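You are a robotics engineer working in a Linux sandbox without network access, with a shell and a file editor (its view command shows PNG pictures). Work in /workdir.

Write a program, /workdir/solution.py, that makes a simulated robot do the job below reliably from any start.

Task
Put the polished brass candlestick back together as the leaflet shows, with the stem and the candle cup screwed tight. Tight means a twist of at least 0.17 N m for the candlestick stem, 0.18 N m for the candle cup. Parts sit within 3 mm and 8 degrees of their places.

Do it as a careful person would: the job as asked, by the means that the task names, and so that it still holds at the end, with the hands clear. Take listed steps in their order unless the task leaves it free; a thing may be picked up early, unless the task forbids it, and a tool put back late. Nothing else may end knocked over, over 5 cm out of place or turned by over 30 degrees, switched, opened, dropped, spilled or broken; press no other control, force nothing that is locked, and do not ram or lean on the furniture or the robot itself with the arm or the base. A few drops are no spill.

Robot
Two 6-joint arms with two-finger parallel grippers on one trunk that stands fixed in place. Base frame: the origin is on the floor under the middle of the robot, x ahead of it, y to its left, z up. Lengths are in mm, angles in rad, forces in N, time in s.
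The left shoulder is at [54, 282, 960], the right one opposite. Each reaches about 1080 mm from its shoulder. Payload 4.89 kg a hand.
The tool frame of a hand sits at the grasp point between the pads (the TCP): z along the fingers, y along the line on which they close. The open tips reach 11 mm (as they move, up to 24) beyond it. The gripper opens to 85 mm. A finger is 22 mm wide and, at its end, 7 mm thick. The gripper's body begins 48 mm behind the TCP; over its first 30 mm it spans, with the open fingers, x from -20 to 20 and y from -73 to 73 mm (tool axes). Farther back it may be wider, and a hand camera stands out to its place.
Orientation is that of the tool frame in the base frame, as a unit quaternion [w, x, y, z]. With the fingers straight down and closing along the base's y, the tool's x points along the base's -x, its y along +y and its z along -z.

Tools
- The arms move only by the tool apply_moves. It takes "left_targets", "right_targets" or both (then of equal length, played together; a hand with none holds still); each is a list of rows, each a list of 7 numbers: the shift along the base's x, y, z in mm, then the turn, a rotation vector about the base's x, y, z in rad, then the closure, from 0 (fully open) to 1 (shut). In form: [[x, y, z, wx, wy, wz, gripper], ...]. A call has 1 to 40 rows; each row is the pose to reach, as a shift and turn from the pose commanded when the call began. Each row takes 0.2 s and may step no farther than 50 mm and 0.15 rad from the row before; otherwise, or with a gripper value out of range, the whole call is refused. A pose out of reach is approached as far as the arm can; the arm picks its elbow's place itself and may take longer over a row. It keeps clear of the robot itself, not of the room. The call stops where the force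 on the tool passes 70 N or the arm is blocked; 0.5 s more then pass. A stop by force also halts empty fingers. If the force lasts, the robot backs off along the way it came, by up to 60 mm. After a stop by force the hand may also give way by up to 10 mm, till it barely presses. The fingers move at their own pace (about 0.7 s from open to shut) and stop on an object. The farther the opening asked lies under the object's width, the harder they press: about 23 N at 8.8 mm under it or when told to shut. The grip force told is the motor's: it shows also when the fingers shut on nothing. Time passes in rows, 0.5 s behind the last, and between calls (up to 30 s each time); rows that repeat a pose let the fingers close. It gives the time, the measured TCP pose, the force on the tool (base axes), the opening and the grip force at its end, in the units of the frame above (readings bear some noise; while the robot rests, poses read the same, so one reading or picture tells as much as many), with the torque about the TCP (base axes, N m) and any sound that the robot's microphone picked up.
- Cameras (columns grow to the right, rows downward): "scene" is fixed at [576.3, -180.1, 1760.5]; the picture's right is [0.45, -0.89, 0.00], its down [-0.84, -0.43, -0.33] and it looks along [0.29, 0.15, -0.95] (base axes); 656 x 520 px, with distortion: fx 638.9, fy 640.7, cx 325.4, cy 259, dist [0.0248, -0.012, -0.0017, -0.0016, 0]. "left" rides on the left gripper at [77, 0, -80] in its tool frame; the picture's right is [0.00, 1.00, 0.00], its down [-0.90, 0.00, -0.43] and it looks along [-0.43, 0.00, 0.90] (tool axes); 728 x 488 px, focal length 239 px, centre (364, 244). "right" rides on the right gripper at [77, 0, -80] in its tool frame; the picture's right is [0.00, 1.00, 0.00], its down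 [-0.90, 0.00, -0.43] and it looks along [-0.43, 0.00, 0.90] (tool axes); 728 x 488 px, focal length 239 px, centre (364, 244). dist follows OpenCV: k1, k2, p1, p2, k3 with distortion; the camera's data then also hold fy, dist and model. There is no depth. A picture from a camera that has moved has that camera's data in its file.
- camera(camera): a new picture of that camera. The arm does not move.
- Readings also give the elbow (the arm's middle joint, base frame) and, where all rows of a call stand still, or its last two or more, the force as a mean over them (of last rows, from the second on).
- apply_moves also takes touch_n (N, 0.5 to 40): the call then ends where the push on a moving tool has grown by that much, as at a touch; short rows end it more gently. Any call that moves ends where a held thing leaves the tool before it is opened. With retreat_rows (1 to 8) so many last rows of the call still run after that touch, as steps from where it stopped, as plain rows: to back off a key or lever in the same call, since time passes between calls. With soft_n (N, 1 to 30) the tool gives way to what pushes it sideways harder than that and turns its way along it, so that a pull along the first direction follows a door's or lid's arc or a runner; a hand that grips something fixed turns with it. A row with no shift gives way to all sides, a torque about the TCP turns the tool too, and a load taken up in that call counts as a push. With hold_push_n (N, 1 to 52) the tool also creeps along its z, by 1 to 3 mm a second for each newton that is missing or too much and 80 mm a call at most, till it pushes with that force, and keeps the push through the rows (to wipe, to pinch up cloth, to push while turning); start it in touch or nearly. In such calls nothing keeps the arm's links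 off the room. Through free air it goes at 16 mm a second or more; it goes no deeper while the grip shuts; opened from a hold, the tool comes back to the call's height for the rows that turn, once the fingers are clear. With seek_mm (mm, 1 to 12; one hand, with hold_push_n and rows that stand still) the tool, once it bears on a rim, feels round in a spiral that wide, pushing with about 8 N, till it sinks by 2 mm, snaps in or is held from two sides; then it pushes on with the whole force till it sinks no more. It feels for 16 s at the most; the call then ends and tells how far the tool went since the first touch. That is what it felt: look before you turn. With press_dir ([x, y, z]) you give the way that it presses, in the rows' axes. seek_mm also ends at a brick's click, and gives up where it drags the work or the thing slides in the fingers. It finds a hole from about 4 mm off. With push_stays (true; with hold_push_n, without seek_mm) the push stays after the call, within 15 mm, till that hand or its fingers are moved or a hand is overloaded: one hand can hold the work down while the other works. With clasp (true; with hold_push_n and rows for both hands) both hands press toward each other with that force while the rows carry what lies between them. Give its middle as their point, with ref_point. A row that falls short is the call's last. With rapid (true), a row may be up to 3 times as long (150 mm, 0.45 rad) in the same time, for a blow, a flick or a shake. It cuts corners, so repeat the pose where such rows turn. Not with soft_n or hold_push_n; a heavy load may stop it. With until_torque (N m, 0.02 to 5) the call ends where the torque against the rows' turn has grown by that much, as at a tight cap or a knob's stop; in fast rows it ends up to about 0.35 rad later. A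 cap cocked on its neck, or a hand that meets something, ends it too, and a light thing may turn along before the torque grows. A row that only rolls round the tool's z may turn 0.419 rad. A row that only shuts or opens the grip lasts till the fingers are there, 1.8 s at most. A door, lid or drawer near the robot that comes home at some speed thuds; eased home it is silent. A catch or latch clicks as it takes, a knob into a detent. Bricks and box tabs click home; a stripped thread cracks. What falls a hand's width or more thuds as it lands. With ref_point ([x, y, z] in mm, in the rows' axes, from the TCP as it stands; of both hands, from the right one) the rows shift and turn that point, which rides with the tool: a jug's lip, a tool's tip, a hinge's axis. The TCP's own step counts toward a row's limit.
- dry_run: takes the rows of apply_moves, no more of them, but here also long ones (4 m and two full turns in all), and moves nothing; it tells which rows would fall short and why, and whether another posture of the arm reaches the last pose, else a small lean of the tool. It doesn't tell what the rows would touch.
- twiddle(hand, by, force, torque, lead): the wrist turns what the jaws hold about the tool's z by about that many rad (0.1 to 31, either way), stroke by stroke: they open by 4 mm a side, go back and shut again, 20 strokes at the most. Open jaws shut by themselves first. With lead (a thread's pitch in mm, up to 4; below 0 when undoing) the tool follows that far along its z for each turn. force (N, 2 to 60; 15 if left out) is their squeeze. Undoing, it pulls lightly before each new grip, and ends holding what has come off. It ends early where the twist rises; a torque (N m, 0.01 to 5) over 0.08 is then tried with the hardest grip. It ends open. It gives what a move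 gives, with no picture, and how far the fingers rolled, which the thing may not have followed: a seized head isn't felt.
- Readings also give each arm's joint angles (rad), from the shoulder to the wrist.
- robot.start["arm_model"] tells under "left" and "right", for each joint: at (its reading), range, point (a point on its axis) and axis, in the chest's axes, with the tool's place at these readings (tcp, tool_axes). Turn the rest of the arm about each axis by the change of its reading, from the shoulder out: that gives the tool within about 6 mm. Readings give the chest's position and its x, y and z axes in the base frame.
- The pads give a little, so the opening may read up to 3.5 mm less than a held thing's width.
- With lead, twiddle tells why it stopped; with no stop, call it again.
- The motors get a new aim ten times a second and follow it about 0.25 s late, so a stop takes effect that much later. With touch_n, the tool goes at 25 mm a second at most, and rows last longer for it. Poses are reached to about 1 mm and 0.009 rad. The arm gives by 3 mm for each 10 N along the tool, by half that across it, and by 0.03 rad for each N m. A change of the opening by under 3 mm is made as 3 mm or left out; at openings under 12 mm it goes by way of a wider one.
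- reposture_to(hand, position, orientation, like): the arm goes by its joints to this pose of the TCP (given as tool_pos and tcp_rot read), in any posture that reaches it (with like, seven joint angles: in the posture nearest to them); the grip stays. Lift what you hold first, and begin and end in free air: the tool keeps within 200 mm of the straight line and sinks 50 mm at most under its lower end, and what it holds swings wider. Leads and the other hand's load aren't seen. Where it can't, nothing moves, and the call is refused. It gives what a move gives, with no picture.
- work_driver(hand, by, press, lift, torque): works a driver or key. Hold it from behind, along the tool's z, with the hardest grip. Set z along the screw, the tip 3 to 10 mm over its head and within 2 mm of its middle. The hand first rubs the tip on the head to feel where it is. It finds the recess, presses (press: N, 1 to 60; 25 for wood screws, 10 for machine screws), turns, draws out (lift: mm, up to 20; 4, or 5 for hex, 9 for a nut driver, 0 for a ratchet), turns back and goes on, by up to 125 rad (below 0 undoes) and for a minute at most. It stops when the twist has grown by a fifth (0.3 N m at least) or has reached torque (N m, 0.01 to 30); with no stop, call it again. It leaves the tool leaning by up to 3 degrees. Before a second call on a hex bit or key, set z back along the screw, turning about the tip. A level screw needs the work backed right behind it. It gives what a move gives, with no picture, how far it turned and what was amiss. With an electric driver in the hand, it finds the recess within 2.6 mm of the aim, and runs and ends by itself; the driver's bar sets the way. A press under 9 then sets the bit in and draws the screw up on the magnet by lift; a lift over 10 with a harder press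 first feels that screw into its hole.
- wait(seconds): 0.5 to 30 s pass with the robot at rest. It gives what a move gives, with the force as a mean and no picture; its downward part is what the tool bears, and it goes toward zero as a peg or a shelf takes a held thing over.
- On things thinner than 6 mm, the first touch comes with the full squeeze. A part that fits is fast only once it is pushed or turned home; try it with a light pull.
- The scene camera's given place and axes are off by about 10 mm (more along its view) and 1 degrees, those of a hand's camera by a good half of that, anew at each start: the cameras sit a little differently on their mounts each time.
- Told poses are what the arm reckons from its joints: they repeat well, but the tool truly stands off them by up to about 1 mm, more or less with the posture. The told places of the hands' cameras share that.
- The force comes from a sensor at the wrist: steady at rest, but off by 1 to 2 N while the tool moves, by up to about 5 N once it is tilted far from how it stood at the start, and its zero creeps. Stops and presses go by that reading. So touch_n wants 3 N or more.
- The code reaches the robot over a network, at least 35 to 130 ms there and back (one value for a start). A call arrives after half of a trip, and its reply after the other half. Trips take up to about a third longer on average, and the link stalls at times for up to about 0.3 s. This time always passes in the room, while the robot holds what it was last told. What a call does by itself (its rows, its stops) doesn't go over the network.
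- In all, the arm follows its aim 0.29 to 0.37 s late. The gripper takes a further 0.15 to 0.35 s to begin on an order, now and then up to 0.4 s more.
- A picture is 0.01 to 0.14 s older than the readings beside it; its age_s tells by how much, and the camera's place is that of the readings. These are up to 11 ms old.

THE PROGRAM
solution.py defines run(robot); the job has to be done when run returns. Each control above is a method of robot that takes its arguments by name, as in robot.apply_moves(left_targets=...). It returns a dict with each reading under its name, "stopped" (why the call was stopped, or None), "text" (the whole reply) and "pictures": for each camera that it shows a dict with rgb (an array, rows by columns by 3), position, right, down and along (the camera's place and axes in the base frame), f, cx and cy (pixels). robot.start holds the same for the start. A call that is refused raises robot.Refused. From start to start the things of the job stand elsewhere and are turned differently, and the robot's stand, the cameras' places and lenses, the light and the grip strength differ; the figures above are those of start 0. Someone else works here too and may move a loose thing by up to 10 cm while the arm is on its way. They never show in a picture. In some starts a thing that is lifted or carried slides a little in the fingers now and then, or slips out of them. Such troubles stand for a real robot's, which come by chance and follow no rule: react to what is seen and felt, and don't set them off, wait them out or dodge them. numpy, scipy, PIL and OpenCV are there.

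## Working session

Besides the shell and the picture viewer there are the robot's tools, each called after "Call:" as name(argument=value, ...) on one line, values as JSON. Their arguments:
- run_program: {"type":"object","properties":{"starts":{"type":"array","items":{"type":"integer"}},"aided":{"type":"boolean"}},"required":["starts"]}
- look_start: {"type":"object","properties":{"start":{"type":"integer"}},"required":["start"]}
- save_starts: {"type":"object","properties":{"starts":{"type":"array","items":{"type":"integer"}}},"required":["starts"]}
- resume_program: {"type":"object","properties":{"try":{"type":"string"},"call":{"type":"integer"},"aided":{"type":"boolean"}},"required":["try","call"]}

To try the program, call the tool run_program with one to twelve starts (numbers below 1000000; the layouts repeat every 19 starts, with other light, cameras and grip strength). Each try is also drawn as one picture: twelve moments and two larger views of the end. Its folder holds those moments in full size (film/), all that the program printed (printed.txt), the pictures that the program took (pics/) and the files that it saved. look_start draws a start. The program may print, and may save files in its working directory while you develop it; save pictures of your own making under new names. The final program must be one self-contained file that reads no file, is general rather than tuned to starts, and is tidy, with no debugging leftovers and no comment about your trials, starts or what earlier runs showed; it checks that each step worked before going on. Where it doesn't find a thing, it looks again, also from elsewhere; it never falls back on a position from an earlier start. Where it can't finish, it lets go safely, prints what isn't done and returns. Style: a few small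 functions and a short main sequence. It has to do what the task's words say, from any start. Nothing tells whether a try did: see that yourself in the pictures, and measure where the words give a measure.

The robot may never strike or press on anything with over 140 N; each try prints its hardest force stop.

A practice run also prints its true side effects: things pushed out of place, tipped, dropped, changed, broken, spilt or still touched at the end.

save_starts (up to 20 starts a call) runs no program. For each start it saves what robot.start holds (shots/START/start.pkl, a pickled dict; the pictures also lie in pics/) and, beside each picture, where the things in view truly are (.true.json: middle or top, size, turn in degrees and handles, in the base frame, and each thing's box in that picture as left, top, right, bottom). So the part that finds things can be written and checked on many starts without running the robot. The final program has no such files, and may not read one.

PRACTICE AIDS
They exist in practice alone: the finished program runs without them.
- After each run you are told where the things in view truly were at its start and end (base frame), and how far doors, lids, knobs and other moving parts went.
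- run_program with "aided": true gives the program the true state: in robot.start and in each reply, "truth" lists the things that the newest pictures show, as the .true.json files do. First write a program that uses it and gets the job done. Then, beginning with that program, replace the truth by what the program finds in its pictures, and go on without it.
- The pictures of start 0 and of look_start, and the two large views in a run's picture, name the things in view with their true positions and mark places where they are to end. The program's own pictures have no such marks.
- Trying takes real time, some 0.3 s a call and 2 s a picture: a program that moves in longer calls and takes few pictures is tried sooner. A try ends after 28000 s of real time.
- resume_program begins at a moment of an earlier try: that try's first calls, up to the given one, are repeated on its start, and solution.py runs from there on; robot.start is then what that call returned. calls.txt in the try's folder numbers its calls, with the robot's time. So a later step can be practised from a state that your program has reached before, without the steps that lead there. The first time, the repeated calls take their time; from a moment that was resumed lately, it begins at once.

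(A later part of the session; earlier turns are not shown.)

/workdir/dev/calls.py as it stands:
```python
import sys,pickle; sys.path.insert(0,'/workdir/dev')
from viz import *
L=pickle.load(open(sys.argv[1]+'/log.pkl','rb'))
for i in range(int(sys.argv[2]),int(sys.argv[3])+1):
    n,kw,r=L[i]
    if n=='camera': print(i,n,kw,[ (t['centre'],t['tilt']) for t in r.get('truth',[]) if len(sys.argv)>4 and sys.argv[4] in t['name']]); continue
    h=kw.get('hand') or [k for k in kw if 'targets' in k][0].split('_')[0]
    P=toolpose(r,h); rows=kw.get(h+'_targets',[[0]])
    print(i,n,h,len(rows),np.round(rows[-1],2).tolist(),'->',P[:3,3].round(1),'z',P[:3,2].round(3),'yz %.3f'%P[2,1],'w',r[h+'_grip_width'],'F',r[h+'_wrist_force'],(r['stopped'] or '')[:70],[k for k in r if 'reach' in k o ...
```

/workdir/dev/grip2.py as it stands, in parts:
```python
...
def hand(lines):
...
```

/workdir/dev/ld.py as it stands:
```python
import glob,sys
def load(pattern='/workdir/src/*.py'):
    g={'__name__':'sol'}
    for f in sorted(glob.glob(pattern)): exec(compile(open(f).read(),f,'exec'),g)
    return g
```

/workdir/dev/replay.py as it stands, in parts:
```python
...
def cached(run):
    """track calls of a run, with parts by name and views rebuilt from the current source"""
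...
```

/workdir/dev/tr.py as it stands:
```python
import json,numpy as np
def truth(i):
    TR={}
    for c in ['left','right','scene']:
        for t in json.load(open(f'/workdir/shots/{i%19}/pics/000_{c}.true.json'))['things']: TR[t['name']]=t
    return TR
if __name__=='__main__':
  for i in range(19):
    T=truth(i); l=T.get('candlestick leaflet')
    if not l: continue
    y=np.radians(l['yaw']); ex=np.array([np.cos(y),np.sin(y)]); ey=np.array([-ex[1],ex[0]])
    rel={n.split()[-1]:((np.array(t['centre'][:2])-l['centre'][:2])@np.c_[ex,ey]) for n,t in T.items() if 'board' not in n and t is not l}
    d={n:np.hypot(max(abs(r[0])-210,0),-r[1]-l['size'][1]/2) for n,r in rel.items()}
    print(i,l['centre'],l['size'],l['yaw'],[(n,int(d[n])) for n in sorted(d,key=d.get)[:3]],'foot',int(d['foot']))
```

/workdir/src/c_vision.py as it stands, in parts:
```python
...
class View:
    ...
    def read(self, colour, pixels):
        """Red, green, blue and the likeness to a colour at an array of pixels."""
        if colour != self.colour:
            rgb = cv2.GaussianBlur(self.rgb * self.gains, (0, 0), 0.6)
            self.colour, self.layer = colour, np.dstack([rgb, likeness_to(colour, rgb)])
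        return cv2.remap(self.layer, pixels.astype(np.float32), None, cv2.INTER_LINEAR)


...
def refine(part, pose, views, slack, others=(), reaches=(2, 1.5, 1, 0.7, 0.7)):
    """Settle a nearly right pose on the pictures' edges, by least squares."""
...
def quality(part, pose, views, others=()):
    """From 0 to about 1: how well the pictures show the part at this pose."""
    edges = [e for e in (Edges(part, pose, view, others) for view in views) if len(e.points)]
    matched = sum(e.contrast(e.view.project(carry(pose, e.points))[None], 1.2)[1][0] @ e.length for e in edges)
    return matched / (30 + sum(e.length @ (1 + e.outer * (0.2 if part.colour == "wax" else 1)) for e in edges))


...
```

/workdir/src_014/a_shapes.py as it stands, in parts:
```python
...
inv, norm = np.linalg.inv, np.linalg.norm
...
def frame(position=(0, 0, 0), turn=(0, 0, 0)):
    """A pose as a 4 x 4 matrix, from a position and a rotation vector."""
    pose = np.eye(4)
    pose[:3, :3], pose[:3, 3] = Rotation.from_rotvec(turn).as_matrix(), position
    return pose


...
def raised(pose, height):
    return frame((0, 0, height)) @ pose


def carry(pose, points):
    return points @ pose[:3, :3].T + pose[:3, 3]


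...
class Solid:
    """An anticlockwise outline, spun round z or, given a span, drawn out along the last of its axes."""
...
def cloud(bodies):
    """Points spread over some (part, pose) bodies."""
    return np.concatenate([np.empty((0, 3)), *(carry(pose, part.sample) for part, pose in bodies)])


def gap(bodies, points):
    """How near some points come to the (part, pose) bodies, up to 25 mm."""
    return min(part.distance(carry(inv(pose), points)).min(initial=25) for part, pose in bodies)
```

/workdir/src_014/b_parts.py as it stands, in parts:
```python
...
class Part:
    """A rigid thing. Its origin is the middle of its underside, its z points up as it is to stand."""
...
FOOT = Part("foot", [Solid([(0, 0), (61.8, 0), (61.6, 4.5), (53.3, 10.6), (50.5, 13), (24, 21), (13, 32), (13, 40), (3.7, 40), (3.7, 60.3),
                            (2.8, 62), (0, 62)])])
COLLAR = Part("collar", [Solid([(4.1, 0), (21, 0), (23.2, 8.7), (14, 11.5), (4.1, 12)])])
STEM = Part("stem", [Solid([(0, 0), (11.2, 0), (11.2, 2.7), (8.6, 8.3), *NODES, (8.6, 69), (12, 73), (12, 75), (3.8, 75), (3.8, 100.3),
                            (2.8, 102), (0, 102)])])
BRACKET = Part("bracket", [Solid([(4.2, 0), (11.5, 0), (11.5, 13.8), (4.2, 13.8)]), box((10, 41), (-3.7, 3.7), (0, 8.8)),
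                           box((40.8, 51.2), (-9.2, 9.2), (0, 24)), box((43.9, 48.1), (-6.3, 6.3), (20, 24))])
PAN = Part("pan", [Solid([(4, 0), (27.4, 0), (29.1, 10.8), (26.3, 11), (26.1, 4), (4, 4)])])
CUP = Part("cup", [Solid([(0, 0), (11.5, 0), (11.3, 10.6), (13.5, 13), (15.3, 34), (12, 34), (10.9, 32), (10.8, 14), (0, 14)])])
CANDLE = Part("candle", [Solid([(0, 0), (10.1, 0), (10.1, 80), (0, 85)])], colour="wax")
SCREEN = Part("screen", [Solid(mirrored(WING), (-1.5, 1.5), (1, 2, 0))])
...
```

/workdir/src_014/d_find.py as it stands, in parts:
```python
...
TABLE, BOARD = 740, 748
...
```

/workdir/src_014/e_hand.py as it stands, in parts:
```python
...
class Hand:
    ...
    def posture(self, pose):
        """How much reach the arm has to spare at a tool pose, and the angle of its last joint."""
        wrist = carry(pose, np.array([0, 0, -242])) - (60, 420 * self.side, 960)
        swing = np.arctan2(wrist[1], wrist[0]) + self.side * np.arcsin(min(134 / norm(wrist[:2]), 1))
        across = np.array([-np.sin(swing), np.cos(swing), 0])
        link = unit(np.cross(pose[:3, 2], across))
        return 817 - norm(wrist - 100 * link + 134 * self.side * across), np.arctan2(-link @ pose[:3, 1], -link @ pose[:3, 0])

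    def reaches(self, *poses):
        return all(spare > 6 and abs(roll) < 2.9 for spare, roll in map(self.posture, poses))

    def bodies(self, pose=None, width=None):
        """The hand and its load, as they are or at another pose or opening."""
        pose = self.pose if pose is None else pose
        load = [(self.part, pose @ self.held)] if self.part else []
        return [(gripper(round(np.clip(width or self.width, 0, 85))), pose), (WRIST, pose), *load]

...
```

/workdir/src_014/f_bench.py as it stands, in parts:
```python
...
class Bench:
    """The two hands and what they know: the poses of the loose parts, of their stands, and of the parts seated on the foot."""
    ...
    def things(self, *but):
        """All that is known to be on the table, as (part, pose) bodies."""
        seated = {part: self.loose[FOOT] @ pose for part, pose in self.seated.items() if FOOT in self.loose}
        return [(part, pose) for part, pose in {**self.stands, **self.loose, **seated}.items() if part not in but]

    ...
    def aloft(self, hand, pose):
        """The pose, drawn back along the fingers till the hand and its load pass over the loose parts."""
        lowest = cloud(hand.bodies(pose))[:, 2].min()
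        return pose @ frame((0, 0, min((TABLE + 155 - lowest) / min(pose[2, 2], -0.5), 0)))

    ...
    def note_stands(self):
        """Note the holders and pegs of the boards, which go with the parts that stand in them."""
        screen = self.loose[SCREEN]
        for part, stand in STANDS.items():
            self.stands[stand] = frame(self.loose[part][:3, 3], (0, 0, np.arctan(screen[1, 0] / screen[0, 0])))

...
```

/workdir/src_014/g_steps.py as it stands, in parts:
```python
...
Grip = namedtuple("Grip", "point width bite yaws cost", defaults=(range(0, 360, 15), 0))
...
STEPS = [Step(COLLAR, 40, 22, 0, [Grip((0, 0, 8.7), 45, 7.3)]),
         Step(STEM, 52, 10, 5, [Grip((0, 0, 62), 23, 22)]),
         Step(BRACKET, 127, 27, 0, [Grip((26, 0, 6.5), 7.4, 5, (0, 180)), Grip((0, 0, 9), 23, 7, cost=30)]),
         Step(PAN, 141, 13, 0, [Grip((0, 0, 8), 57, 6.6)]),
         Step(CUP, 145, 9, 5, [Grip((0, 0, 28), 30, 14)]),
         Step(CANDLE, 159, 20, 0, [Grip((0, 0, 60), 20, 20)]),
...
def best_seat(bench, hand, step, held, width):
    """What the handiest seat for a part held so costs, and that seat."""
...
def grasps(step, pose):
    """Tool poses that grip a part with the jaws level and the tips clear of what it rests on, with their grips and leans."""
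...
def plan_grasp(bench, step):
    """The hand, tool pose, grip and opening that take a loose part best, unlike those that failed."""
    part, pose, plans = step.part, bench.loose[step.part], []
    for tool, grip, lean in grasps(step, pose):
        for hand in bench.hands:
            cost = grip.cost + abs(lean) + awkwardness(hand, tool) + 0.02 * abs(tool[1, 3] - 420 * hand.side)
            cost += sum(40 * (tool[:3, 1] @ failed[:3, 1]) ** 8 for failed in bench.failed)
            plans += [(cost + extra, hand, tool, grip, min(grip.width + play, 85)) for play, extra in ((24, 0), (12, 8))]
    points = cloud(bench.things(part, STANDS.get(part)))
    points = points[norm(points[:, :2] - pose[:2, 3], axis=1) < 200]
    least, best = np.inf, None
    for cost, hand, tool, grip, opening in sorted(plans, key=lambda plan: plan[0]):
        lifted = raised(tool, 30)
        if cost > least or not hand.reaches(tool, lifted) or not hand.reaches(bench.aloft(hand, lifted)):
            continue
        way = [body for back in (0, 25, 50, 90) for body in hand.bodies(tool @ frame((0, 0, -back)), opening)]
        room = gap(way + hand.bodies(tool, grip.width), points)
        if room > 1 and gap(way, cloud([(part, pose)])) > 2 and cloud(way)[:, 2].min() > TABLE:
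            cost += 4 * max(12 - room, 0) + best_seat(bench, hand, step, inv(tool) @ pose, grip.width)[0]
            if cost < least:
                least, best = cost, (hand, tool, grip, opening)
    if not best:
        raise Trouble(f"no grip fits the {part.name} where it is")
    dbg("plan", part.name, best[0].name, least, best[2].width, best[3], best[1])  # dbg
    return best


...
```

View /workdir/tmp/a.png

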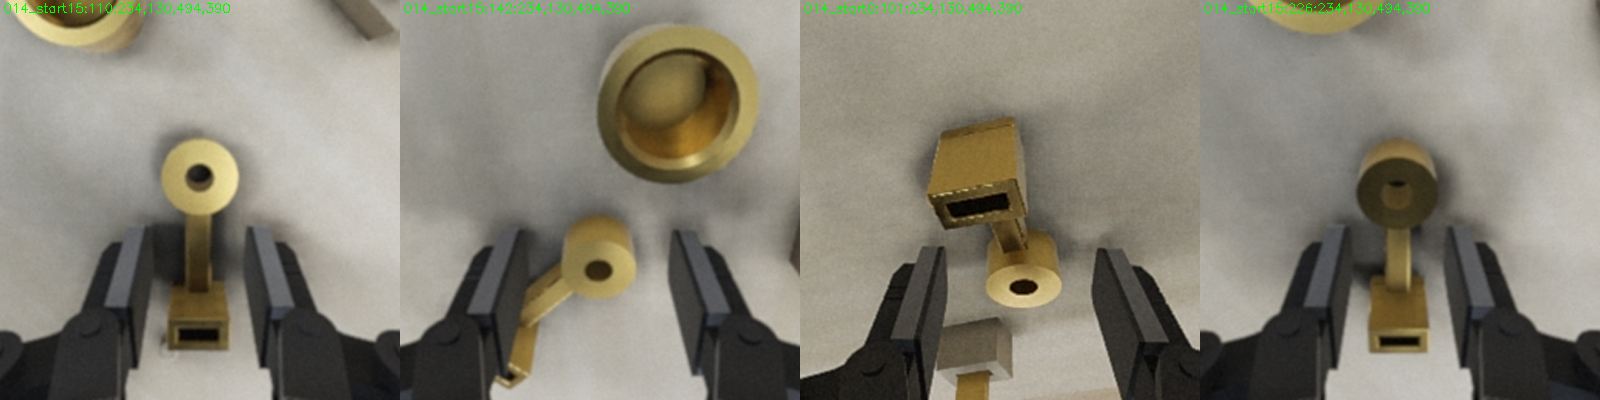

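```bash
cd /workdir && cat > dev/plans.py <<'E'
import sys,time; sys.path.insert(0,'/workdir/dev')
import ld,numpy as np,pickle
G=ld.load(); globals().update({k:v for k,v in G.items() if k!='__name__'}); G['dbg']=lambda *a,**k: LAST.__setitem__(0,a)
LAST=[0]
from tr import truth
NAMES={'candlestick foot':FOOT,'lotus collar':COLLAR,'candlestick stem':STEM,'screen bracket':BRACKET,'drip pan':PAN,'candle cup':CUP,'altar candle':CANDLE,'butterfly screen':SCREEN}
class R:
    start=pickle.load(open('/workdir/shots/0/start.pkl','rb'))
def truepose(t):
    p=NAMES[t['name']]; y=np.radians(t['yaw']+90)
    if p is BRACKET: return frame(t['centre'],(0,0,y))@frame((-19.85,0,-12))
    if p is SCREEN: return frame(t['centre'],(0,0,y))@frame(turn=(0,-np.radians(t['tilt']),0))@frame((0,0,-56.5))
    return frame((*t['centre'][:2],max(t['foot_top_z'][0],740)))
def bench_of(i):
    T=truth(i); b=Bench(R)
    for n,p in NAMES.items(): b.loose[p]=truepose(T[n])
    b.note_stands(); b.loose[FOOT]=frame((755,np.clip(b.loose[FOOT][1,3],-70,30),740))
    for h in b.hands: h.pose=h.home
    return b
if __name__=='__main__':
  want=sys.argv[1].split(',')
  for i in map(int,sys.argv[2:]) if sys.argv[2:] else range(19):
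    try: b=bench_of(i)
    except KeyError as e: print(i,'no truth',e); continue
    for st in STEPS:
        if st.part.name in want:
            P=b.loose[st.part]; t0=time.time()
            try:
                h,tool,grip,op=plan_grasp(b,st)
                print(i,st.part.name,P[:2,3].round(),'yaw %.0f'%np.degrees(np.arctan2(P[1,0],P[0,0])),h.name,'cost %.0f'%LAST[0][3],grip.point,'open',op,'toolyaw %.0f lean %.0f'%(np.degrees(np.arctan2(-tool[0,1],tool[1,1])),np.degrees(np.arcsin(tool[2,0]))),'%.1fs'%(time.time()-t0))
            except Trouble as e: print(i,st.part.name,P[:2,3].round(),e)
        del b.loose[st.part]; b.seated[st.part]=frame((0,0,st.height))
E
python - <<'E'
p='src/g_steps.py'; s=open(p).read()
s=s.replace("""        if room > 1 and gap(way, cloud([(part, pose)])) > 2 and cloud(way)[:, 2].min() > TABLE:
""","""        closing = way + [body for play in (5, 12) for body in hand.bodies(tool, grip.width + play)]
        if room > 1 and gap(closing, carry(pose, part.points)) > 1.5 and cloud(way)[:, 2].min() > TABLE:
""")
s=s.replace("[Grip((26, 0, 6.5), 7.4, 5, (0, 180)), Grip((0, 0, 9), 23, 7, cost=30)]","[*(Grip((x, 0, 6.5), 7.4, 5, (0, 180), abs(x - 26)) for x in (24.5, 26, 28)),\n                                    Grip((0, 0, 9), 23, 7, cost=40)]")
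open(p,'w').write(s)
E
cd dev; python plans.py bracket
```

```text
0 bracket [ 855. -314.] yaw 176 right cost 78 (0, 0, 9) open 47 toolyaw -19 lean -15 1.0s
1 bracket [ 702. -324.] yaw 67 right cost 61 (0, 0, 9) open 47 toolyaw 37 lean -15 0.4s
2 bracket [ 760. -375.] yaw 32 right cost 7 (26, 0, 6.5) open 31.4 toolyaw 32 lean -5 0.1s
3 bracket [ 839. -334.] yaw -160 right cost 21 (26, 0, 6.5) open 31.4 toolyaw 20 lean -0 0.1s
4 bracket [ 764. -380.] yaw -93 right cost 15 (26, 0, 6.5) open 31.4 toolyaw -93 lean -0 0.1s
5 bracket [ 661. -414.] yaw 163 right cost 62 (0, 0, 9) open 47 toolyaw 13 lean -0 0.7s
6 bracket [ 666. -458.] yaw 120 right cost 64 (28, 0, 6.5) open 19.4 toolyaw 120 lean -0 0.5s
7 bracket [ 769. -442.] yaw 88 right cost 67 (0, 0, 9) open 47 toolyaw 58 lean -20 0.6s
8 bracket [ 654. -381.] yaw -52 right cost 8 (26, 0, 6.5) open 31.4 toolyaw -52 lean -0 0.0s
9 bracket [ 710. -175.] yaw 0 right cost 6 (26, 0, 6.5) open 31.4 toolyaw -0 lean -0 0.0s
10 bracket [ 677. -418.] yaw -38 right cost 24 (26, 0, 6.5) open 31.4 toolyaw -38 lean -15 0.2s
11 bracket [ 629. -346.] yaw -65 right cost 11 (26, 0, 6.5) open 31.4 toolyaw -65 lean -0 0.0s
12 bracket [ 655. -383.] yaw -10 right cost 61 (0, 0, 9) open 47 toolyaw 20 lean -0 0.4s
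13 bracket [ 619. -301.] yaw 13 right cost 3 (26, 0, 6.5) open 31.4 toolyaw 13 lean -0 0.0s
14 bracket [ 687. -375.] yaw 119 right cost 13 (26, 0, 6.5) open 31.4 toolyaw 119 lean -0 0.1s
15 bracket [ 761. -465.] yaw -144 right cost 64 (0, 0, 9) open 47 toolyaw 21 lean -5 0.9s
16 bracket [ 718. -431.] yaw 67 right cost 54 (0, 0, 9) open 47 toolyaw 37 lean -10 0.4s
17 bracket [ 776. -233.] yaw -65 right cost 35 (26, 0, 6.5) open 31.4 toolyaw -65 lean -15 0.2s
18 bracket [ 740. -259.] yaw -115 right cost 21 (26, 0, 6.5) open 31.4 toolyaw -115 lean -0 0.1s
```

```bash
cd /workdir/dev && cat > why.py <<'E'
from plans import *
for i in map(int,sys.argv[1:]):
    b=bench_of(i); st=STEPS[2]
    for s in STEPS[:2]: del b.loose[s.part]; b.seated[s.part]=frame((0,0,s.height))
    part,pose=st.part,b.loose[st.part]; print('==',i,{p.name:(inv(pose)@P)[:2,3].round().tolist() for p,P in b.things(part) if norm(P[:2,3]-pose[:2,3])<160})
    for tool,grip,lean in grasps(st._replace(grips=st.grips[1:2]),pose):
        if lean not in (0,10,-15): continue
        h=b.hands[1]; out=[]
        for op in (31.4,19.4):
            way=[body for back in (0,25,50,90) for body in h.bodies(tool@frame((0,0,-back)),op)]
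            out.append({p.name:round(float(g),1) for p,P in b.things(part) if (g:=gap(way+h.bodies(tool,7.4),cloud([(p,P)])))<12})
        closing=way+[body for play in (5,12) for body in h.bodies(tool,grip.width+play)]
        print(' yaw %.0f lean %d'%(np.degrees(np.arctan2(-tool[0,1],tool[1,1])),lean),'reach',np.round(h.posture(tool),1),h.reaches(b.aloft(h,raised(tool,30))),out,'self %.1f'%gap(closing,carry(pose,part.points)),'seat %.0f'%best_seat(b,h,st,inv(tool)@pose,7.4)[0])
E
python why.py 0 1 5 7 12 15 16
```

```text
== 0 {'holder and peg': [-49.0, 31.0], 'screen': [-49.0, 31.0]}
 yaw 176 lean 0 reach [149.9   3.1] False [{'screen': -15.0}, {'screen': -15.0}] self 2.2 seat 1
 yaw 176 lean 10 reach [101.7   3.1] False [{'screen': -12.2}, {'screen': -12.2}] self 2.2 seat 1
 yaw 176 lean -15 reach [216.4   3.1] False [{'screen': 7.3}, {'screen': 7.3}] self -1.2 seat 1
 yaw -4 lean 0 reach [149.9  -0. ] True [{}, {}] self 2.2 seat inf
 yaw -4 lean 10 reach [195.2  -0. ] True [{}, {}] self 0.5 seat inf
 yaw -4 lean -15 reach [76.9 -0. ] True [{'screen': -6.2}, {'screen': -6.2}] self 2.2 seat inf
== 1 {'holder and peg': [54.0, -42.0], 'cup': [-107.0, 44.0], 'screen': [54.0, -42.0]}
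 yaw 67 lean 0 reach [264.5   1.2] True [{'holder and peg': 8.7, 'screen': -12.9}, {'screen': -9.7}] self 2.2 seat 1
 yaw 67 lean 10 reach [289.6   1.3] True [{'holder and peg': 10.4, 'screen': -8.2}, {'screen': -6.1}] self 2.2 seat 1
 yaw 67 lean -15 reach [222.5   1.1] True [{'holder and peg': 7.5, 'screen': -18.9}, {'holder and peg': 11.5, 'screen': -17.0}] self -1.2 seat inf
 yaw -113 lean 0 reach [264.5  -2. ] True [{'holder and peg': 8.7, 'screen': -14.2}, {'screen': -14.2}] self 2.2 seat 19
 yaw -113 lean 10 reach [237.  -2.] True [{'holder and peg': 7.6, 'screen': -15.5}, {'holder and peg': 11.6, 'screen': -15.5}] self 0.5 seat 19
 yaw -113 lean -15 reach [301.2  -1.9] True [{'holder and peg': 10.9, 'screen': -4.8}, {'screen': -3.1}] self 2.2 seat 19
== 5 {'holder and peg': [-66.0, -28.0], 'cup': [9.0, 62.0], 'screen': [-66.0, -28.0]}
 yaw 163 lean 0 reach [353.    3.1] False [{'screen': -13.5}, {'screen': -13.5}] self 2.2 seat 1
 yaw 163 lean 10 reach [305.2   3.1] False [{'screen': -25.1}, {'screen': -25.1}] self 2.2 seat 1
 yaw 163 lean -15 reach [419.   3.] False [{}, {}] self -1.2 seat 1
 yaw -17 lean 0 reach [ 3.53e+02 -1.00e-01] True [{}, {}] self 2.2 seat inf
 yaw -17 lean 10 reach [ 3.98e+02 -1.00e-01] True [{}, {}] self 0.5 seat inf
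 yaw -17 lean -15 reach [ 2.806e+02 -1.000e-01] True [{'screen': 8.5}, {'screen': 8.5}] self 2.2 seat inf
== 7 {'holder and peg': [-3.0, -67.0], 'cup': [-114.0, 46.0], 'screen': [-3.0, -67.0]}
 yaw 88 lean 0 reach [216.9   1.7] True [{'screen': -5.3}, {'screen': -2.3}] self 2.2 seat 1
 yaw 88 lean 10 reach [217.    1.8] True [{'screen': -1.6}, {'screen': 1.0}] self 2.2 seat 1
 yaw 88 lean -15 reach [211.4   1.6] True [{'screen': -5.4}, {'screen': -2.2}] self -1.2 seat 1
 yaw -92 lean 0 reach [216.9  -1.4] True [{'screen': -5.3}, {'screen': -2.3}] self 2.2 seat inf
 yaw -92 lean 10 reach [213.8  -1.5] True [{'screen': -5.7}, {'screen': -2.6}] self 0.5 seat inf
 yaw -92 lean -15 reach [216.1  -1.3] True [{'screen': -0.2}, {'screen': 2.7}] self 2.2 seat inf
== 12 {'holder and peg': [146.0, 51.0], 'cup': [55.0, 67.0], 'screen': [146.0, 51.0]}
 yaw -10 lean 0 reach [306.5  -0. ] True [{'holder and peg': -2.9}, {'holder and peg': -4.0}] self 2.2 seat 1
 yaw -10 lean 10 reach [352.4  -0. ] True [{'holder and peg': -2.7}, {'holder and peg': -4.0}] self 2.2 seat 1
 yaw -10 lean -15 reach [232.9  -0. ] True [{'holder and peg': -1.0}, {'holder and peg': -1.0}] self -1.2 seat 1
 yaw 170 lean 0 reach [306.5   3.1] False [{'holder and peg': -2.9, 'screen': 1.2}, {'holder and peg': -4.0, 'screen': 1.2}] self 2.2 seat inf
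 yaw 170 lean 10 reach [257.8   3.1] False [{'holder and peg': -2.5, 'screen': -19.0}, {'holder and peg': -2.5, 'screen': -19.0}] self 0.5 seat inf
 yaw 170 lean -15 reach [374.    3.1] False [{'holder and peg': -2.6}, {'holder and peg': -4.0}] self 2.2 seat inf
== 15 {'holder and peg': [-58.0, 51.0], 'cup': [-50.0, -30.0], 'screen': [-58.0, 51.0]}
 yaw -144 lean 0 reach [244.7  -2.2] True [{'screen': -8.5}, {'screen': -8.5}] self 2.2 seat 1
 yaw -144 lean 10 reach [207.5  -2.3] True [{'screen': -18.0}, {'screen': -18.0}] self 2.2 seat 1
 yaw -144 lean -15 reach [296.4  -2.2] True [{}, {}] self -1.2 seat 1
 yaw 36 lean 0 reach [244.7   0.9] True [{}, {}] self 2.2 seat inf
 yaw 36 lean 10 reach [279.8   1. ] True [{}, {}] self 0.5 seat inf
 yaw 36 lean -15 reach [188.3   0.8] True [{'screen': 10.0}, {'screen': 10.4}] self 2.2 seat inf
== 16 {'holder and peg': [1.0, -71.0], 'cup': [-110.0, -57.0], 'screen': [1.0, -71.0]}
 yaw 67 lean 0 reach [259.2   1.4] True [{'screen': -9.8}, {'screen': -7.2}] self 2.2 seat 1
 yaw 67 lean 10 reach [277.2   1.4] True [{'screen': -3.9}, {'screen': -0.9}] self 2.2 seat 1
 yaw 67 lean -15 reach [227.4   1.2] True [{'screen': -12.7}, {'screen': -9.2}] self -1.2 seat 1
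 yaw -113 lean 0 reach [259.2  -1.8] True [{'screen': -9.8}, {'screen': -7.2}] self 2.2 seat inf
 yaw -113 lean 10 reach [238.5  -1.9] True [{'screen': -13.1}, {'screen': -9.7}] self 0.5 seat inf
 yaw -113 lean -15 reach [285.4  -1.7] True [{'screen': 0.3}, {'screen': 2.1}] self 2.2 seat inf
```

```bash
cd /workdir/dev && python calls.py ../runs/014_start0 144 156 bracket | cut -c1-220; python replay.py ../runs/014_start0 153:bracket 156:bracket
```

```text
144 apply_moves right 9 [6.55, -2.3, -26.29, -0.0, 0.0, 0.0, 0.45] -> [ 850.7 -314.5  775.1] z [ 0.261 -0.06  -0.964] yz -0.003 w 47.2 F [0.5, 0.6, 0.0]  []
145 camera {'camera': 'right'} [([836.0, -316.0, 760.0], 0)]
146 apply_moves right 3 [0.0, 0.0, 0.0, 0.0, 0.0, 0.0, 1.0] -> [ 850.7 -314.4  775.2] z [ 0.261 -0.06  -0.964] yz -0.003 w 21.2 F [0.6, 0.4, 0.4]  []
147 apply_moves right 5 [-0.16, 0.2, 30.0, -0.0, 0.0, -0.0, 1.0] -> [ 850.3 -314.4  805.1] z [ 0.261 -0.06  -0.964] yz -0.003 w 21.2 F [0.5, 0.3, -1.5]  []
148 apply_moves right 6 [-32.0, 7.32, 118.24, -0.0, 0.0, -0.0, 1.0] -> [ 818.6 -306.9  923.4] z [ 0.256 -0.061 -0.965] yz -0.006 w 21.2 F [0.9, 0.6, -1.2]  []
149 apply_moves right 9 [-198.6, -23.1, 96.6, 0.03, 0.27, 0.21, 1.0] -> [ 619.4 -329.7 1019.8] z [-0.002  0.004 -1.   ] yz 0.004 w 21.2 F [1.1, 0.9, -0.7]  []
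150 apply_moves right 29 [153.75, 274.53, -53.61, 0.39, -0.04, 2.92, 1.0] -> [773.1 -55.7 966.3] z [-0.26   0.051 -0.964] yz -0.000 w 21.2 F [0.9, 0.0, -0.8]  []
151 apply_moves left 13 [71.03, -274.11, -36.57, -0.3, -0.56, -0.93, 0.0] -> [690.6  55.8 983. ] z [ 0.33  -0.469 -0.819] yz 0.001 w 85.3 F [0.8, -0.3, -0.7]  []
152 camera {'camera': 'left'} [([788.0, -51.0, 949.0], 7)]
153 camera {'camera': 'right'} [([788.0, -51.0, 949.0], 7)]
154 apply_moves right 5 [-2.61, 0.41, -29.58, -0.05, -0.12, -0.1, 1.0] -> [771.4 -54.7 936.9] z [-0.133  0.026 -0.991] yz 0.014 w 21.2 F [0.9, 0.1, -0.7]  []
155 camera {'camera': 'left'} [([788.0, -52.0, 921.0], 1)]
156 camera {'camera': 'right'} [([788.0, -52.0, 921.0], 1)]
```

View /workdir/tmp/a.png

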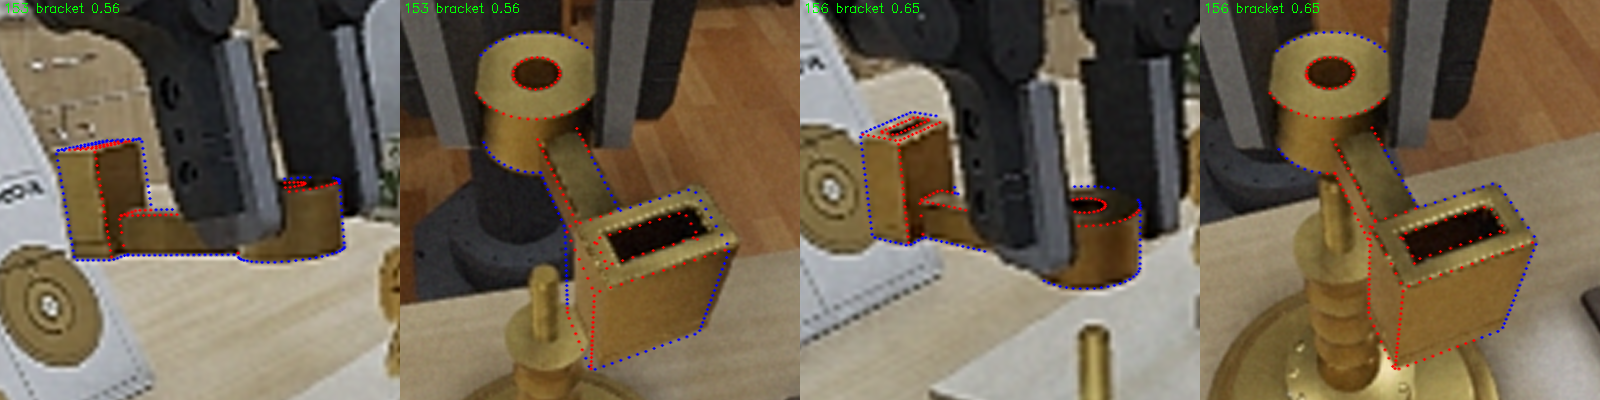

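```bash
cd /workdir && sed -n '/248 TROUBLE/,$p' runs/014_start17/dbg.txt | cut -c1-150 | grep -v " find " | head -30; cat runs/014_start7/printed.txt; tail -3 runs/014_start7/calls.txt; cd dev; python calls.py ../runs/014_start3 126 130 pan | cut -c1-250;  python calls.py ../runs/014_start3 169 173 pan | cut -c1-250; python calls.py ../runs/014_start10 51 54 stem | cut -c1-250
```

```text
248 TROUBLE the screen does not go on
255    stop right stopped in row 11 (right hand): the force on the tool changed by as much as was asked; the [838 -310 874] [0.0, -0.9, -0.1]
263   stack <759.9 1.4 739.4 y0 t0.0> 0.69 ERR[-0.1 -0.6 -0.6] t0 y129
263   seen screen <804.0 1.1 890.7 y-5 t3.2> 0.16 [-1.35 2.72 20.8 2.26 2.11 3.23] ERR[-33.7 308.9 142.8] t5 y1
285 plan screen right 13.22 3 27 <835.0 -310.3 850.0 y91 t6.2>
287  look screen <846.6 -310.2 747.3 y-180 t6.2> 0.70 0.70 ERR[0.6 -0.3 -0.8] t5 y1
289  look screen <846.6 -309.7 747.4 y-179 t6.2> 0.68 0.65 ERR[0.6 0.0 -0.8] t5 y1
292  width 2.80 [-1.4, -0.9, 0.4]
293 TROUBLE the right hand has no free way
300    stop right stopped in row 19 (right hand): the force on the tool changed by as much as was asked; the [836 -310 850] [0.0, -0.9, 1.5]
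309   stack <759.9 1.5 739.3 y0 t0.0> 0.68 ERR[-0.1 -0.5 -0.7] t0 y129
309   seen screen <803.8 -0.6 884.6 y-3 t2.4> 0.16 [-0.86 0.74 13.6 0.49 2.15 4.8] ERR[-33.9 310.0 136.7] t5 y0
331 plan screen right 13.21 3 27 <835.2 -311.3 850.0 y91 t6.1>
333  look screen <845.1 -310.4 747.3 y-180 t5.4> 0.69 0.69 ERR[-0.2 0.3 -0.8] t5 y0
335  look screen <845.6 -310.3 747.3 y-179 t5.6> 0.69 0.68 ERR[0.1 0.4 -0.9] t5 y0
338  width 2.80 [0.7, -0.7, 1.0]
339 TROUBLE the screen cannot be brought over its seat
346    stop right stopped in row 18 (right hand): the force on the tool changed by as much as was asked; the [836 -310 853] [-0.4, -0.9, 1.7]
355   stack <760.1 1.1 739.3 y0 t0.0> 0.69 ERR[0.1 -0.9 -0.7] t0 y129
355   seen screen <806.6 -2.4 878.2 y5 t1.8> 0.16 [1.82 -1.04 7.23 -1.31 -1.31 13] ERR[-34.7 309.8 130.3] t5 y0
377 plan screen right 13.20 3 27 <835.1 -311.3 849.9 y91 t6.2>
379  look screen <847.5 -309.8 747.4 y0 t6.6> 0.69 0.69 ERR[1.0 0.7 -0.8] t5 y0
381  look screen <847.7 -310.1 747.2 y0 t6.7> 0.69 0.66 ERR[1.1 0.5 -1.0] t5 y0
384  width 3.10 [-2.1, -0.6, 1.0]
385 TROUBLE the right hand has no free way
392    stop right stopped in row 12 (right hand): the force on the tool changed by as much as was asked; the [836 -310 867] [0.0, -1.1, 1.7]
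400   stack <760.1 1.6 739.3 y0 t0.0> 0.69 ERR[0.1 -0.4 -0.7] t0 y129
400   seen screen <804.7 1.6 891.3 y-6 t3.2> 0.16 [-0.03 2.76 20.5 2.4 1.88 2.49] ERR[-42.2 305.3 142.4] t7 y1
422 plan screen right 13.41 3 27 <852.8 -303.9 850.0 y91 t6.0>
424  look screen <847.7 -310.5 747.2 y1 t5.1> 0.64 0.64 ERR[1.8 -0.6 -1.8] t7 y1
foot: the foot is no longer where it was
171 458.8 s apply_moves
172 458.8 s camera
173 458.9 s camera
126 camera {'camera': 'left'} [([655.0, 262.0, 751.0], 13)]
127 apply_moves left 3 [0.0, 0.0, 0.0, 0.0, 0.0, 0.0, 1.0] -> [651.6 262.8 766.7] z [ 0.231  0.029 -0.972] yz 0.096 w 57.6 F [-0.6, -0.9, 0.8]  []
128 apply_moves left 6 [0.0, 0.0, 30.0, 0.0, 0.0, 0.0, 1.0] -> [651.4 262.7 797. ] z [ 0.231  0.029 -0.972] yz 0.096 w 57.6 F [-0.2, -0.8, -0.6]  []
129 apply_moves left 6 [-29.83, -3.79, 125.38, 0.0, 0.0, 0.0, 1.0] -> [621.6 258.8 920.4] z [ 0.231  0.025 -0.973] yz 0.092 w 3.6 F [0.1, -0.8, 0.0] stopped in row 5 (left hand): the held thing left the tool; the comman []
130 apply_moves right 2 [0.0, 0.0, 0.0, 0.0, 0.0, 0.0, 0.0] -> [ 620.3 -330.2 1020.6] z [ 0.002 -0.002 -1.   ] yz -0.002 w 85.2 F [-0.2, -0.5, 0.8]  []
169 camera {'camera': 'left'} [([635.0, 260.0, 745.0], 0)]
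170 apply_moves left 3 [0.0, 0.0, 0.0, 0.0, 0.0, 0.0, 1.0] -> [634.9 260.1 761. ] z [ 0.001 -0.002 -1.   ] yz -0.001 w 57.6 F [-0.4, -0.2, 0.8]  []
171 apply_moves left 5 [-0.09, -0.03, 30.0, -0.0, 0.0, -0.0, 1.0] -> [635.1 259.8 790.9] z [ 0.001 -0.002 -1.   ] yz -0.001 w 57.6 F [-0.1, -0.3, -0.9]  []
172 apply_moves left 6 [-0.18, 0.31, 125.18, -0.0, 0.0, -0.0, 1.0] -> [634.2 260.3 915.5] z [ 0.001  0.002 -1.   ] yz 0.002 w 37.6 F [-0.1, -0.2, 0.0] stopped in row 5 (left hand): the held thing left the tool; the comman []
173 apply_moves right 2 [0.0, 0.0, 0.0, 0.0, 0.0, 0.0, 0.0] -> [ 620.8 -330.2 1019.9] z [-0.002 -0.006 -1.   ] yz -0.006 w 85.2 F [0.5, -0.4, 0.4]  []
51 apply_moves left 3 [0.0, 0.0, 0.0, 0.0, 0.0, 0.0, 1.0] -> [787.  292.6 813. ] z [ 0.002  0.008 -1.   ] yz 0.008 w 22.8 F [-0.2, 0.4, 0.1]  []
52 apply_moves left 5 [0.1, -0.16, 30.0, 0.0, -0.0, 0.0, 1.0] -> [787.5 292.7 842.2] z [ 0.002  0.008 -1.   ] yz 0.008 w 23.2 F [-0.2, -0.1, -1.9]  []
53 apply_moves left 6 [-0.24, -0.91, 117.61, 0.0, -0.0, 0.0, 1.0] -> [787.1 291.6 953.9] z [ 0.002  0.008 -1.   ] yz 0.008 w 0.0 F [0.4, -0.2, -0.3] stopped in row 4 (left hand): the held thing left the tool; the comman []
54 apply_moves right 2 [0.0, 0.0, 0.0, 0.0, 0.0, 0.0, 0.0] -> [ 620.4 -330.1 1019.9] z [ 0.002 -0.002 -1.   ] yz -0.002 w 85.1 F [0.7, 0.0, 0.3]  []
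```

View /workdir/runs/014_start7/film.png

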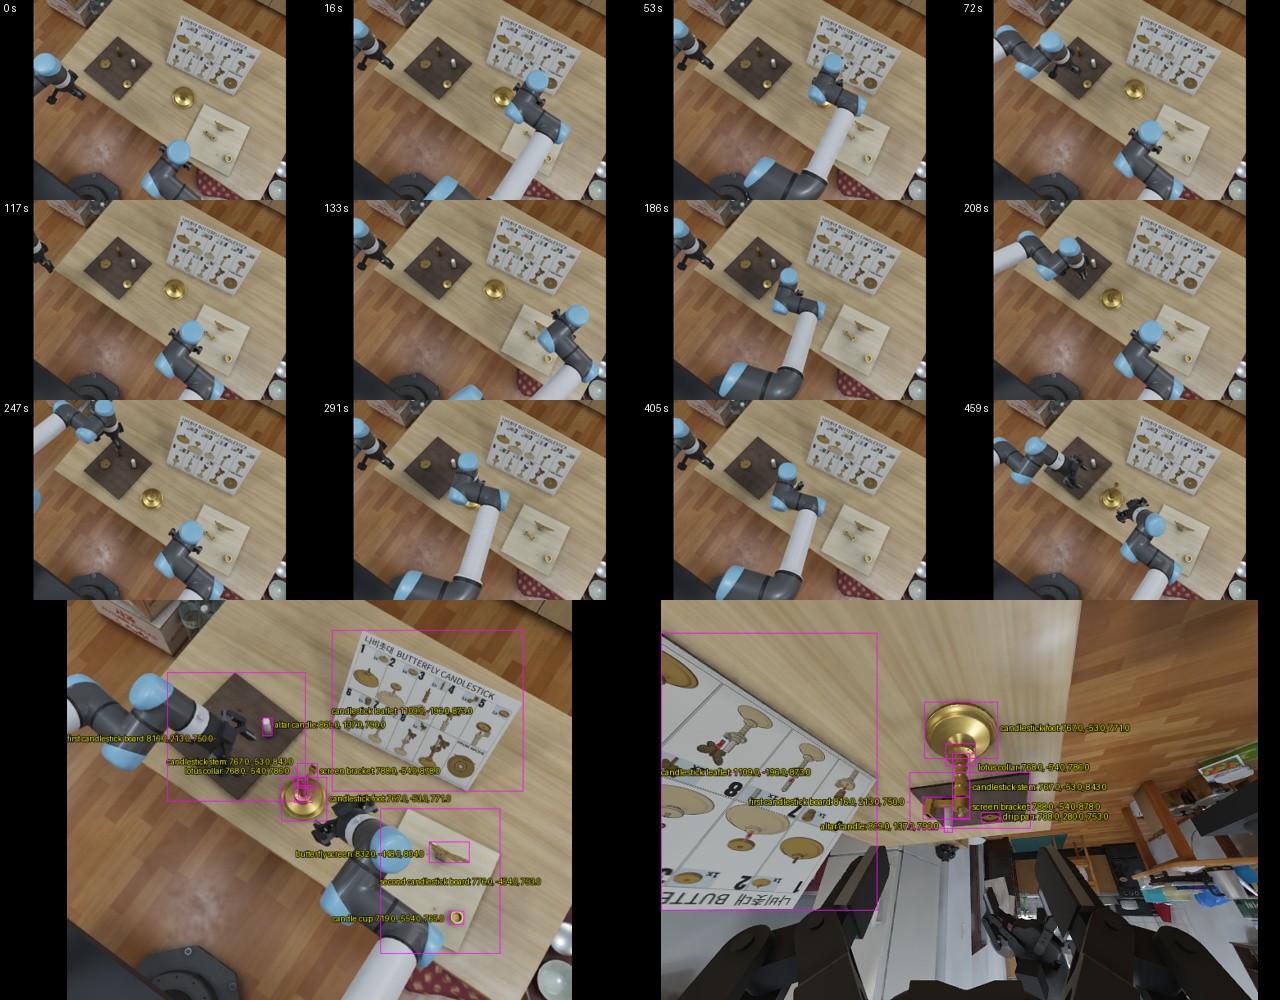

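```bash
cd /workdir/dev && grep -h "seen candle" ../runs/01[34]_*/dbg.txt | cut -c1-140; python replay.py ../runs/014_start0 250:candle 260:candle; grep -l -i "sound\|heard" ../runs/014_start*/log.pkl; python - <<'E'
import pickle,collections,glob
C=collections.Counter()
for f in glob.glob('/workdir/runs/014_start*/log.pkl'):
    for n,kw,r in pickle.load(open(f,'rb')):
        for k in r:
            if not k.startswith(('left_','right_')): C[(n,k,str(r[k])[:60] if 'sound' in k or 'hear' in k else '')]+=1
for k,v in C.items(): print(k,v)
E
```

```text
190   seen candle <744.0 -35.7 899.5 y0 t0.4> 0.34 [0.16 0.06 1.31 -0.39 -0.08 0] ERR[-0.1 -0.4 -0.1] t0 y6
250   seen candle <769.1 -53.6 900.6 y-0 t2.9> 0.61 [1.01 1.19 2.26 2.37 -1.7 -0.02] ERR[0.8 -0.4 0.9] t0 y3
260   seen candle <768.8 -55.2 899.9 y0 t1.1> 0.62 [0.29 -0.35 1.87 -0.47 -0.99 -0] ERR[1.0 0.1 0.2] t0 y3
234   seen candle <669.4 -32.0 899.8 y-0 t1.2> 0.59 [-0.21 -0.4 2.28 0.96 -0.68 0.01] ERR[-0.1 -0.7 0.1] t0 y-16
330   seen candle <733.6 -99.3 900.5 y0 t1.4> 0.56 [-0.07 -1.09 1.37 -0.57 -1.22 0] ERR[-0.3 -0.9 0.8] t0 y1
204   seen candle <758.9 1.1 899.6 y0 t0.8> 0.52 [-1.23 -0.47 1.55 -0 0.83 0] ERR[0.5 0.1 -0.0] t0 y-2
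290   seen candle <741.8 26.0 900.2 y-0 t1.7> 0.56 [-0.47 -0.58 1.45 1.64 -0.57 -0] ERR[-0.6 -1.3 0.5] t0 y-9
204   seen candle <759.7 -66.2 899.1 y0 t0.2> 0.51 [0.21 0.11 0.72 0.23 0.02 0] ERR[-0.3 -0.4 -0.5] t0 y4
204   seen candle <741.4 27.1 900.2 y0 t1.8> 0.53 [-0.75 0.59 1.65 1.76 0.27 0] ERR[0.6 -1.2 0.5] t0 y-2
../runs/014_start4/log.pkl
('start', 'stopped', '') 7
('start', 'text', '') 7
('start', 'time_s', '') 7
('start', 'chest position', '') 7
('start', 'chest axes', '') 7
('start', 'truth', '') 7
('start', 'pictures', '') 7
('start', 'arm_model', '') 7
('apply_moves', 'stopped', '') 1972
('apply_moves', 'text', '') 1972
('apply_moves', 'time_s', '') 1972
('apply_moves', "left joints allow a turn about the tool's z of", '') 858
('apply_moves', 'chest position', '') 1972
('apply_moves', 'chest axes', '') 1972
('apply_moves', 'truth', '') 1972
('apply_moves', 'pictures', '') 1972
('camera', 'stopped', '') 951
('camera', 'text', '') 951
('camera', 'taken', '') 951
('camera', 'truth', '') 951
('camera', 'pictures', '') 951
('apply_moves', "right joints allow a turn about the tool's z of", '') 1114
('apply_moves', 'stopped in row 16 (left hand)', '') 7
('apply_moves', 'stopped in row 6 (left hand)', '') 4
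('twiddle', 'stopped', '') 28
('twiddle', 'text', '') 28
('twiddle', 'time_s', '') 28
('twiddle', 'chest position', '') 28
('twiddle', 'chest axes', '') 28
('twiddle', 'fingers rolled', '') 28
('twiddle', 'strokes', '') 28
('twiddle', 'truth', '') 28
('twiddle', 'pictures', '') 28
('apply_moves', 'stopped in row 19 (right hand)', '') 6
('apply_moves', 'stopped in row 5 (left hand)', '') 2
('apply_moves', 'stopped in row 6 (right hand)', '') 43
('apply_moves', 'stopped in row 15 (left hand)', '') 4
('apply_moves', 'stopped in row 12 (right hand)', '') 3
('apply_moves', 'stopped in row 5 (right hand)', '') 7
('apply_moves', 'stopped in row 17 (right hand)', '') 5
('apply_moves', 'stopped in row 16 (right hand)', '') 6
('apply_moves', 'stopped in row 12 (left hand)', '') 5
('apply_moves', 'stopped in row 11 (right hand)', '') 1
('apply_moves', 'stopped in row 18 (right hand)', '') 1
('apply_moves', 'stopped in row 7 (right hand)', '') 1
('apply_moves', 'stopped in row 20 (right hand)', '') 2
('apply_moves', 'stopped in row 4 (left hand)', '') 1
('apply_moves', 'stopped in row 7 (left hand)', '') 3
('apply_moves', 'stopped in row 4 (right hand)', '') 1
('apply_moves', 'stopped in row 13 (left hand)', '') 1
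('apply_moves', 'stopped in row 9 (right hand)', '') 1
('apply_moves', 'stopped in row 8 (left hand)', '') 1
('apply_moves', 'left hand out of reach, approached as far as the arm can', '') 2
('apply_moves', 'stopped in row 13 (right hand)', '') 1
('apply_moves', 'heard', 'thud') 1
('apply_moves', 'stopped in row 15 (right hand)', '') 1
```

View /workdir/tmp/a.png

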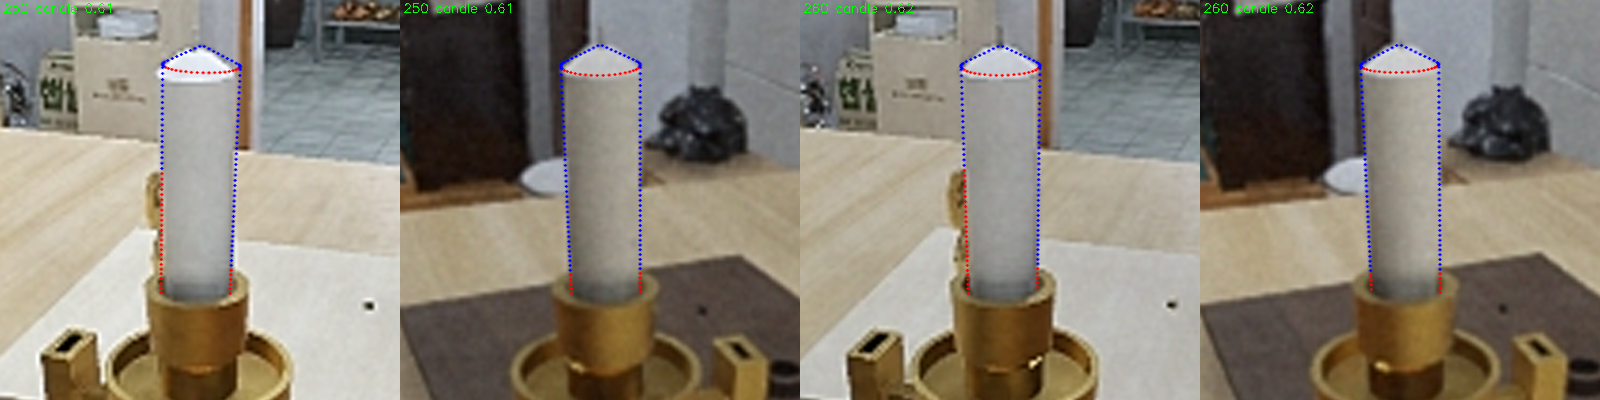

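```bash
cd /workdir/dev && cat > cand.py <<'E'
import sys; sys.path.insert(0,'/workdir/dev')
from replay import *
from viz import *
E=[]
for st in (0,3,4,9,17):
    T=cached(f'../runs/014_start{st}')
    for k,t in enumerate(T):
        if t[1].name=='candle' and t[6][2,3]>880 and t[7]>.4: E.append((t,[u for u in T[:k] if u[1].name=='candlestick'][-1][6]))
    del T
print(len(E))
for sh,r,top in [(80,0,85),(80,5,85),(79,5,85),(79,3.5,85),(79,6.5,85),(78,5,85),(80,5,84),(80,3.5,85)]:
    P=Part('candle',[Solid([(0,0),(10.1,0),(10.1,sh)]+([(r,top)] if r else [])+[(0,top)])],colour='wax'); q=[];z=[]
    for (i,part,gs,views,sl,o,pose,fit),foot in E:
        p=refine(P,pose,views,sl,o); q.append(quality(P,p,views,o))
        if pose[2,3]<905: z.append(p[2,3]-foot[2,3])
        for v in views: v.layer=v.colour=None
    print(sh,r,top,'q %.3f'%np.mean(q),np.round(z,1))
E
python cand.py
```

```text
16
80 0 85 q 0.684 [161.5 161.2 160.3 159.9 160.7 160.3]
80 5 85 q 0.667 [160.7 160.  159.8 159.5 159.7 159.8]
79 5 85 q 0.651 [160.9 160.7 160.3 160.3 160.  160.5]
79 3.5 85 q 0.676 [161.3 160.9 160.5 160.5 160.3 160.6]
79 6.5 85 q 0.642 [160.6 160.7 160.2 160.3 160.  160.5]
78 5 85 q 0.633 [161.2 161.3 160.8 160.8 160.7 161.1]
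80 5 84 q 0.667 [161.2 160.6 160.3 159.9 160.3 160.3]
80 3.5 85 q 0.677 [161.  160.5 160.1 159.9 160.1 160.1]
```

```bash
cd /workdir && ls; ls start0 start0/pics; cat start0/pics/000_scene.true.json 2>/dev/null | head -c 1500; python - <<'E'
import cv2
im=cv2.imread('/workdir/start0/pics/000_scene.png'); print(im.shape); cv2.imwrite('/workdir/tmp/a.png',cv2.resize(im,None,fx=2,fy=2,interpolation=cv2.INTER_CUBIC))
E
```

```text
build.sh
dev
pics
runs
shots
solution.py
src
src_014
start0
tab.py
tmp
start0:
pics

start0/pics:
000_left.json
000_left.png
000_right.json
000_right.png
000_scene.json
000_scene.png
(520, 656, 3)
```

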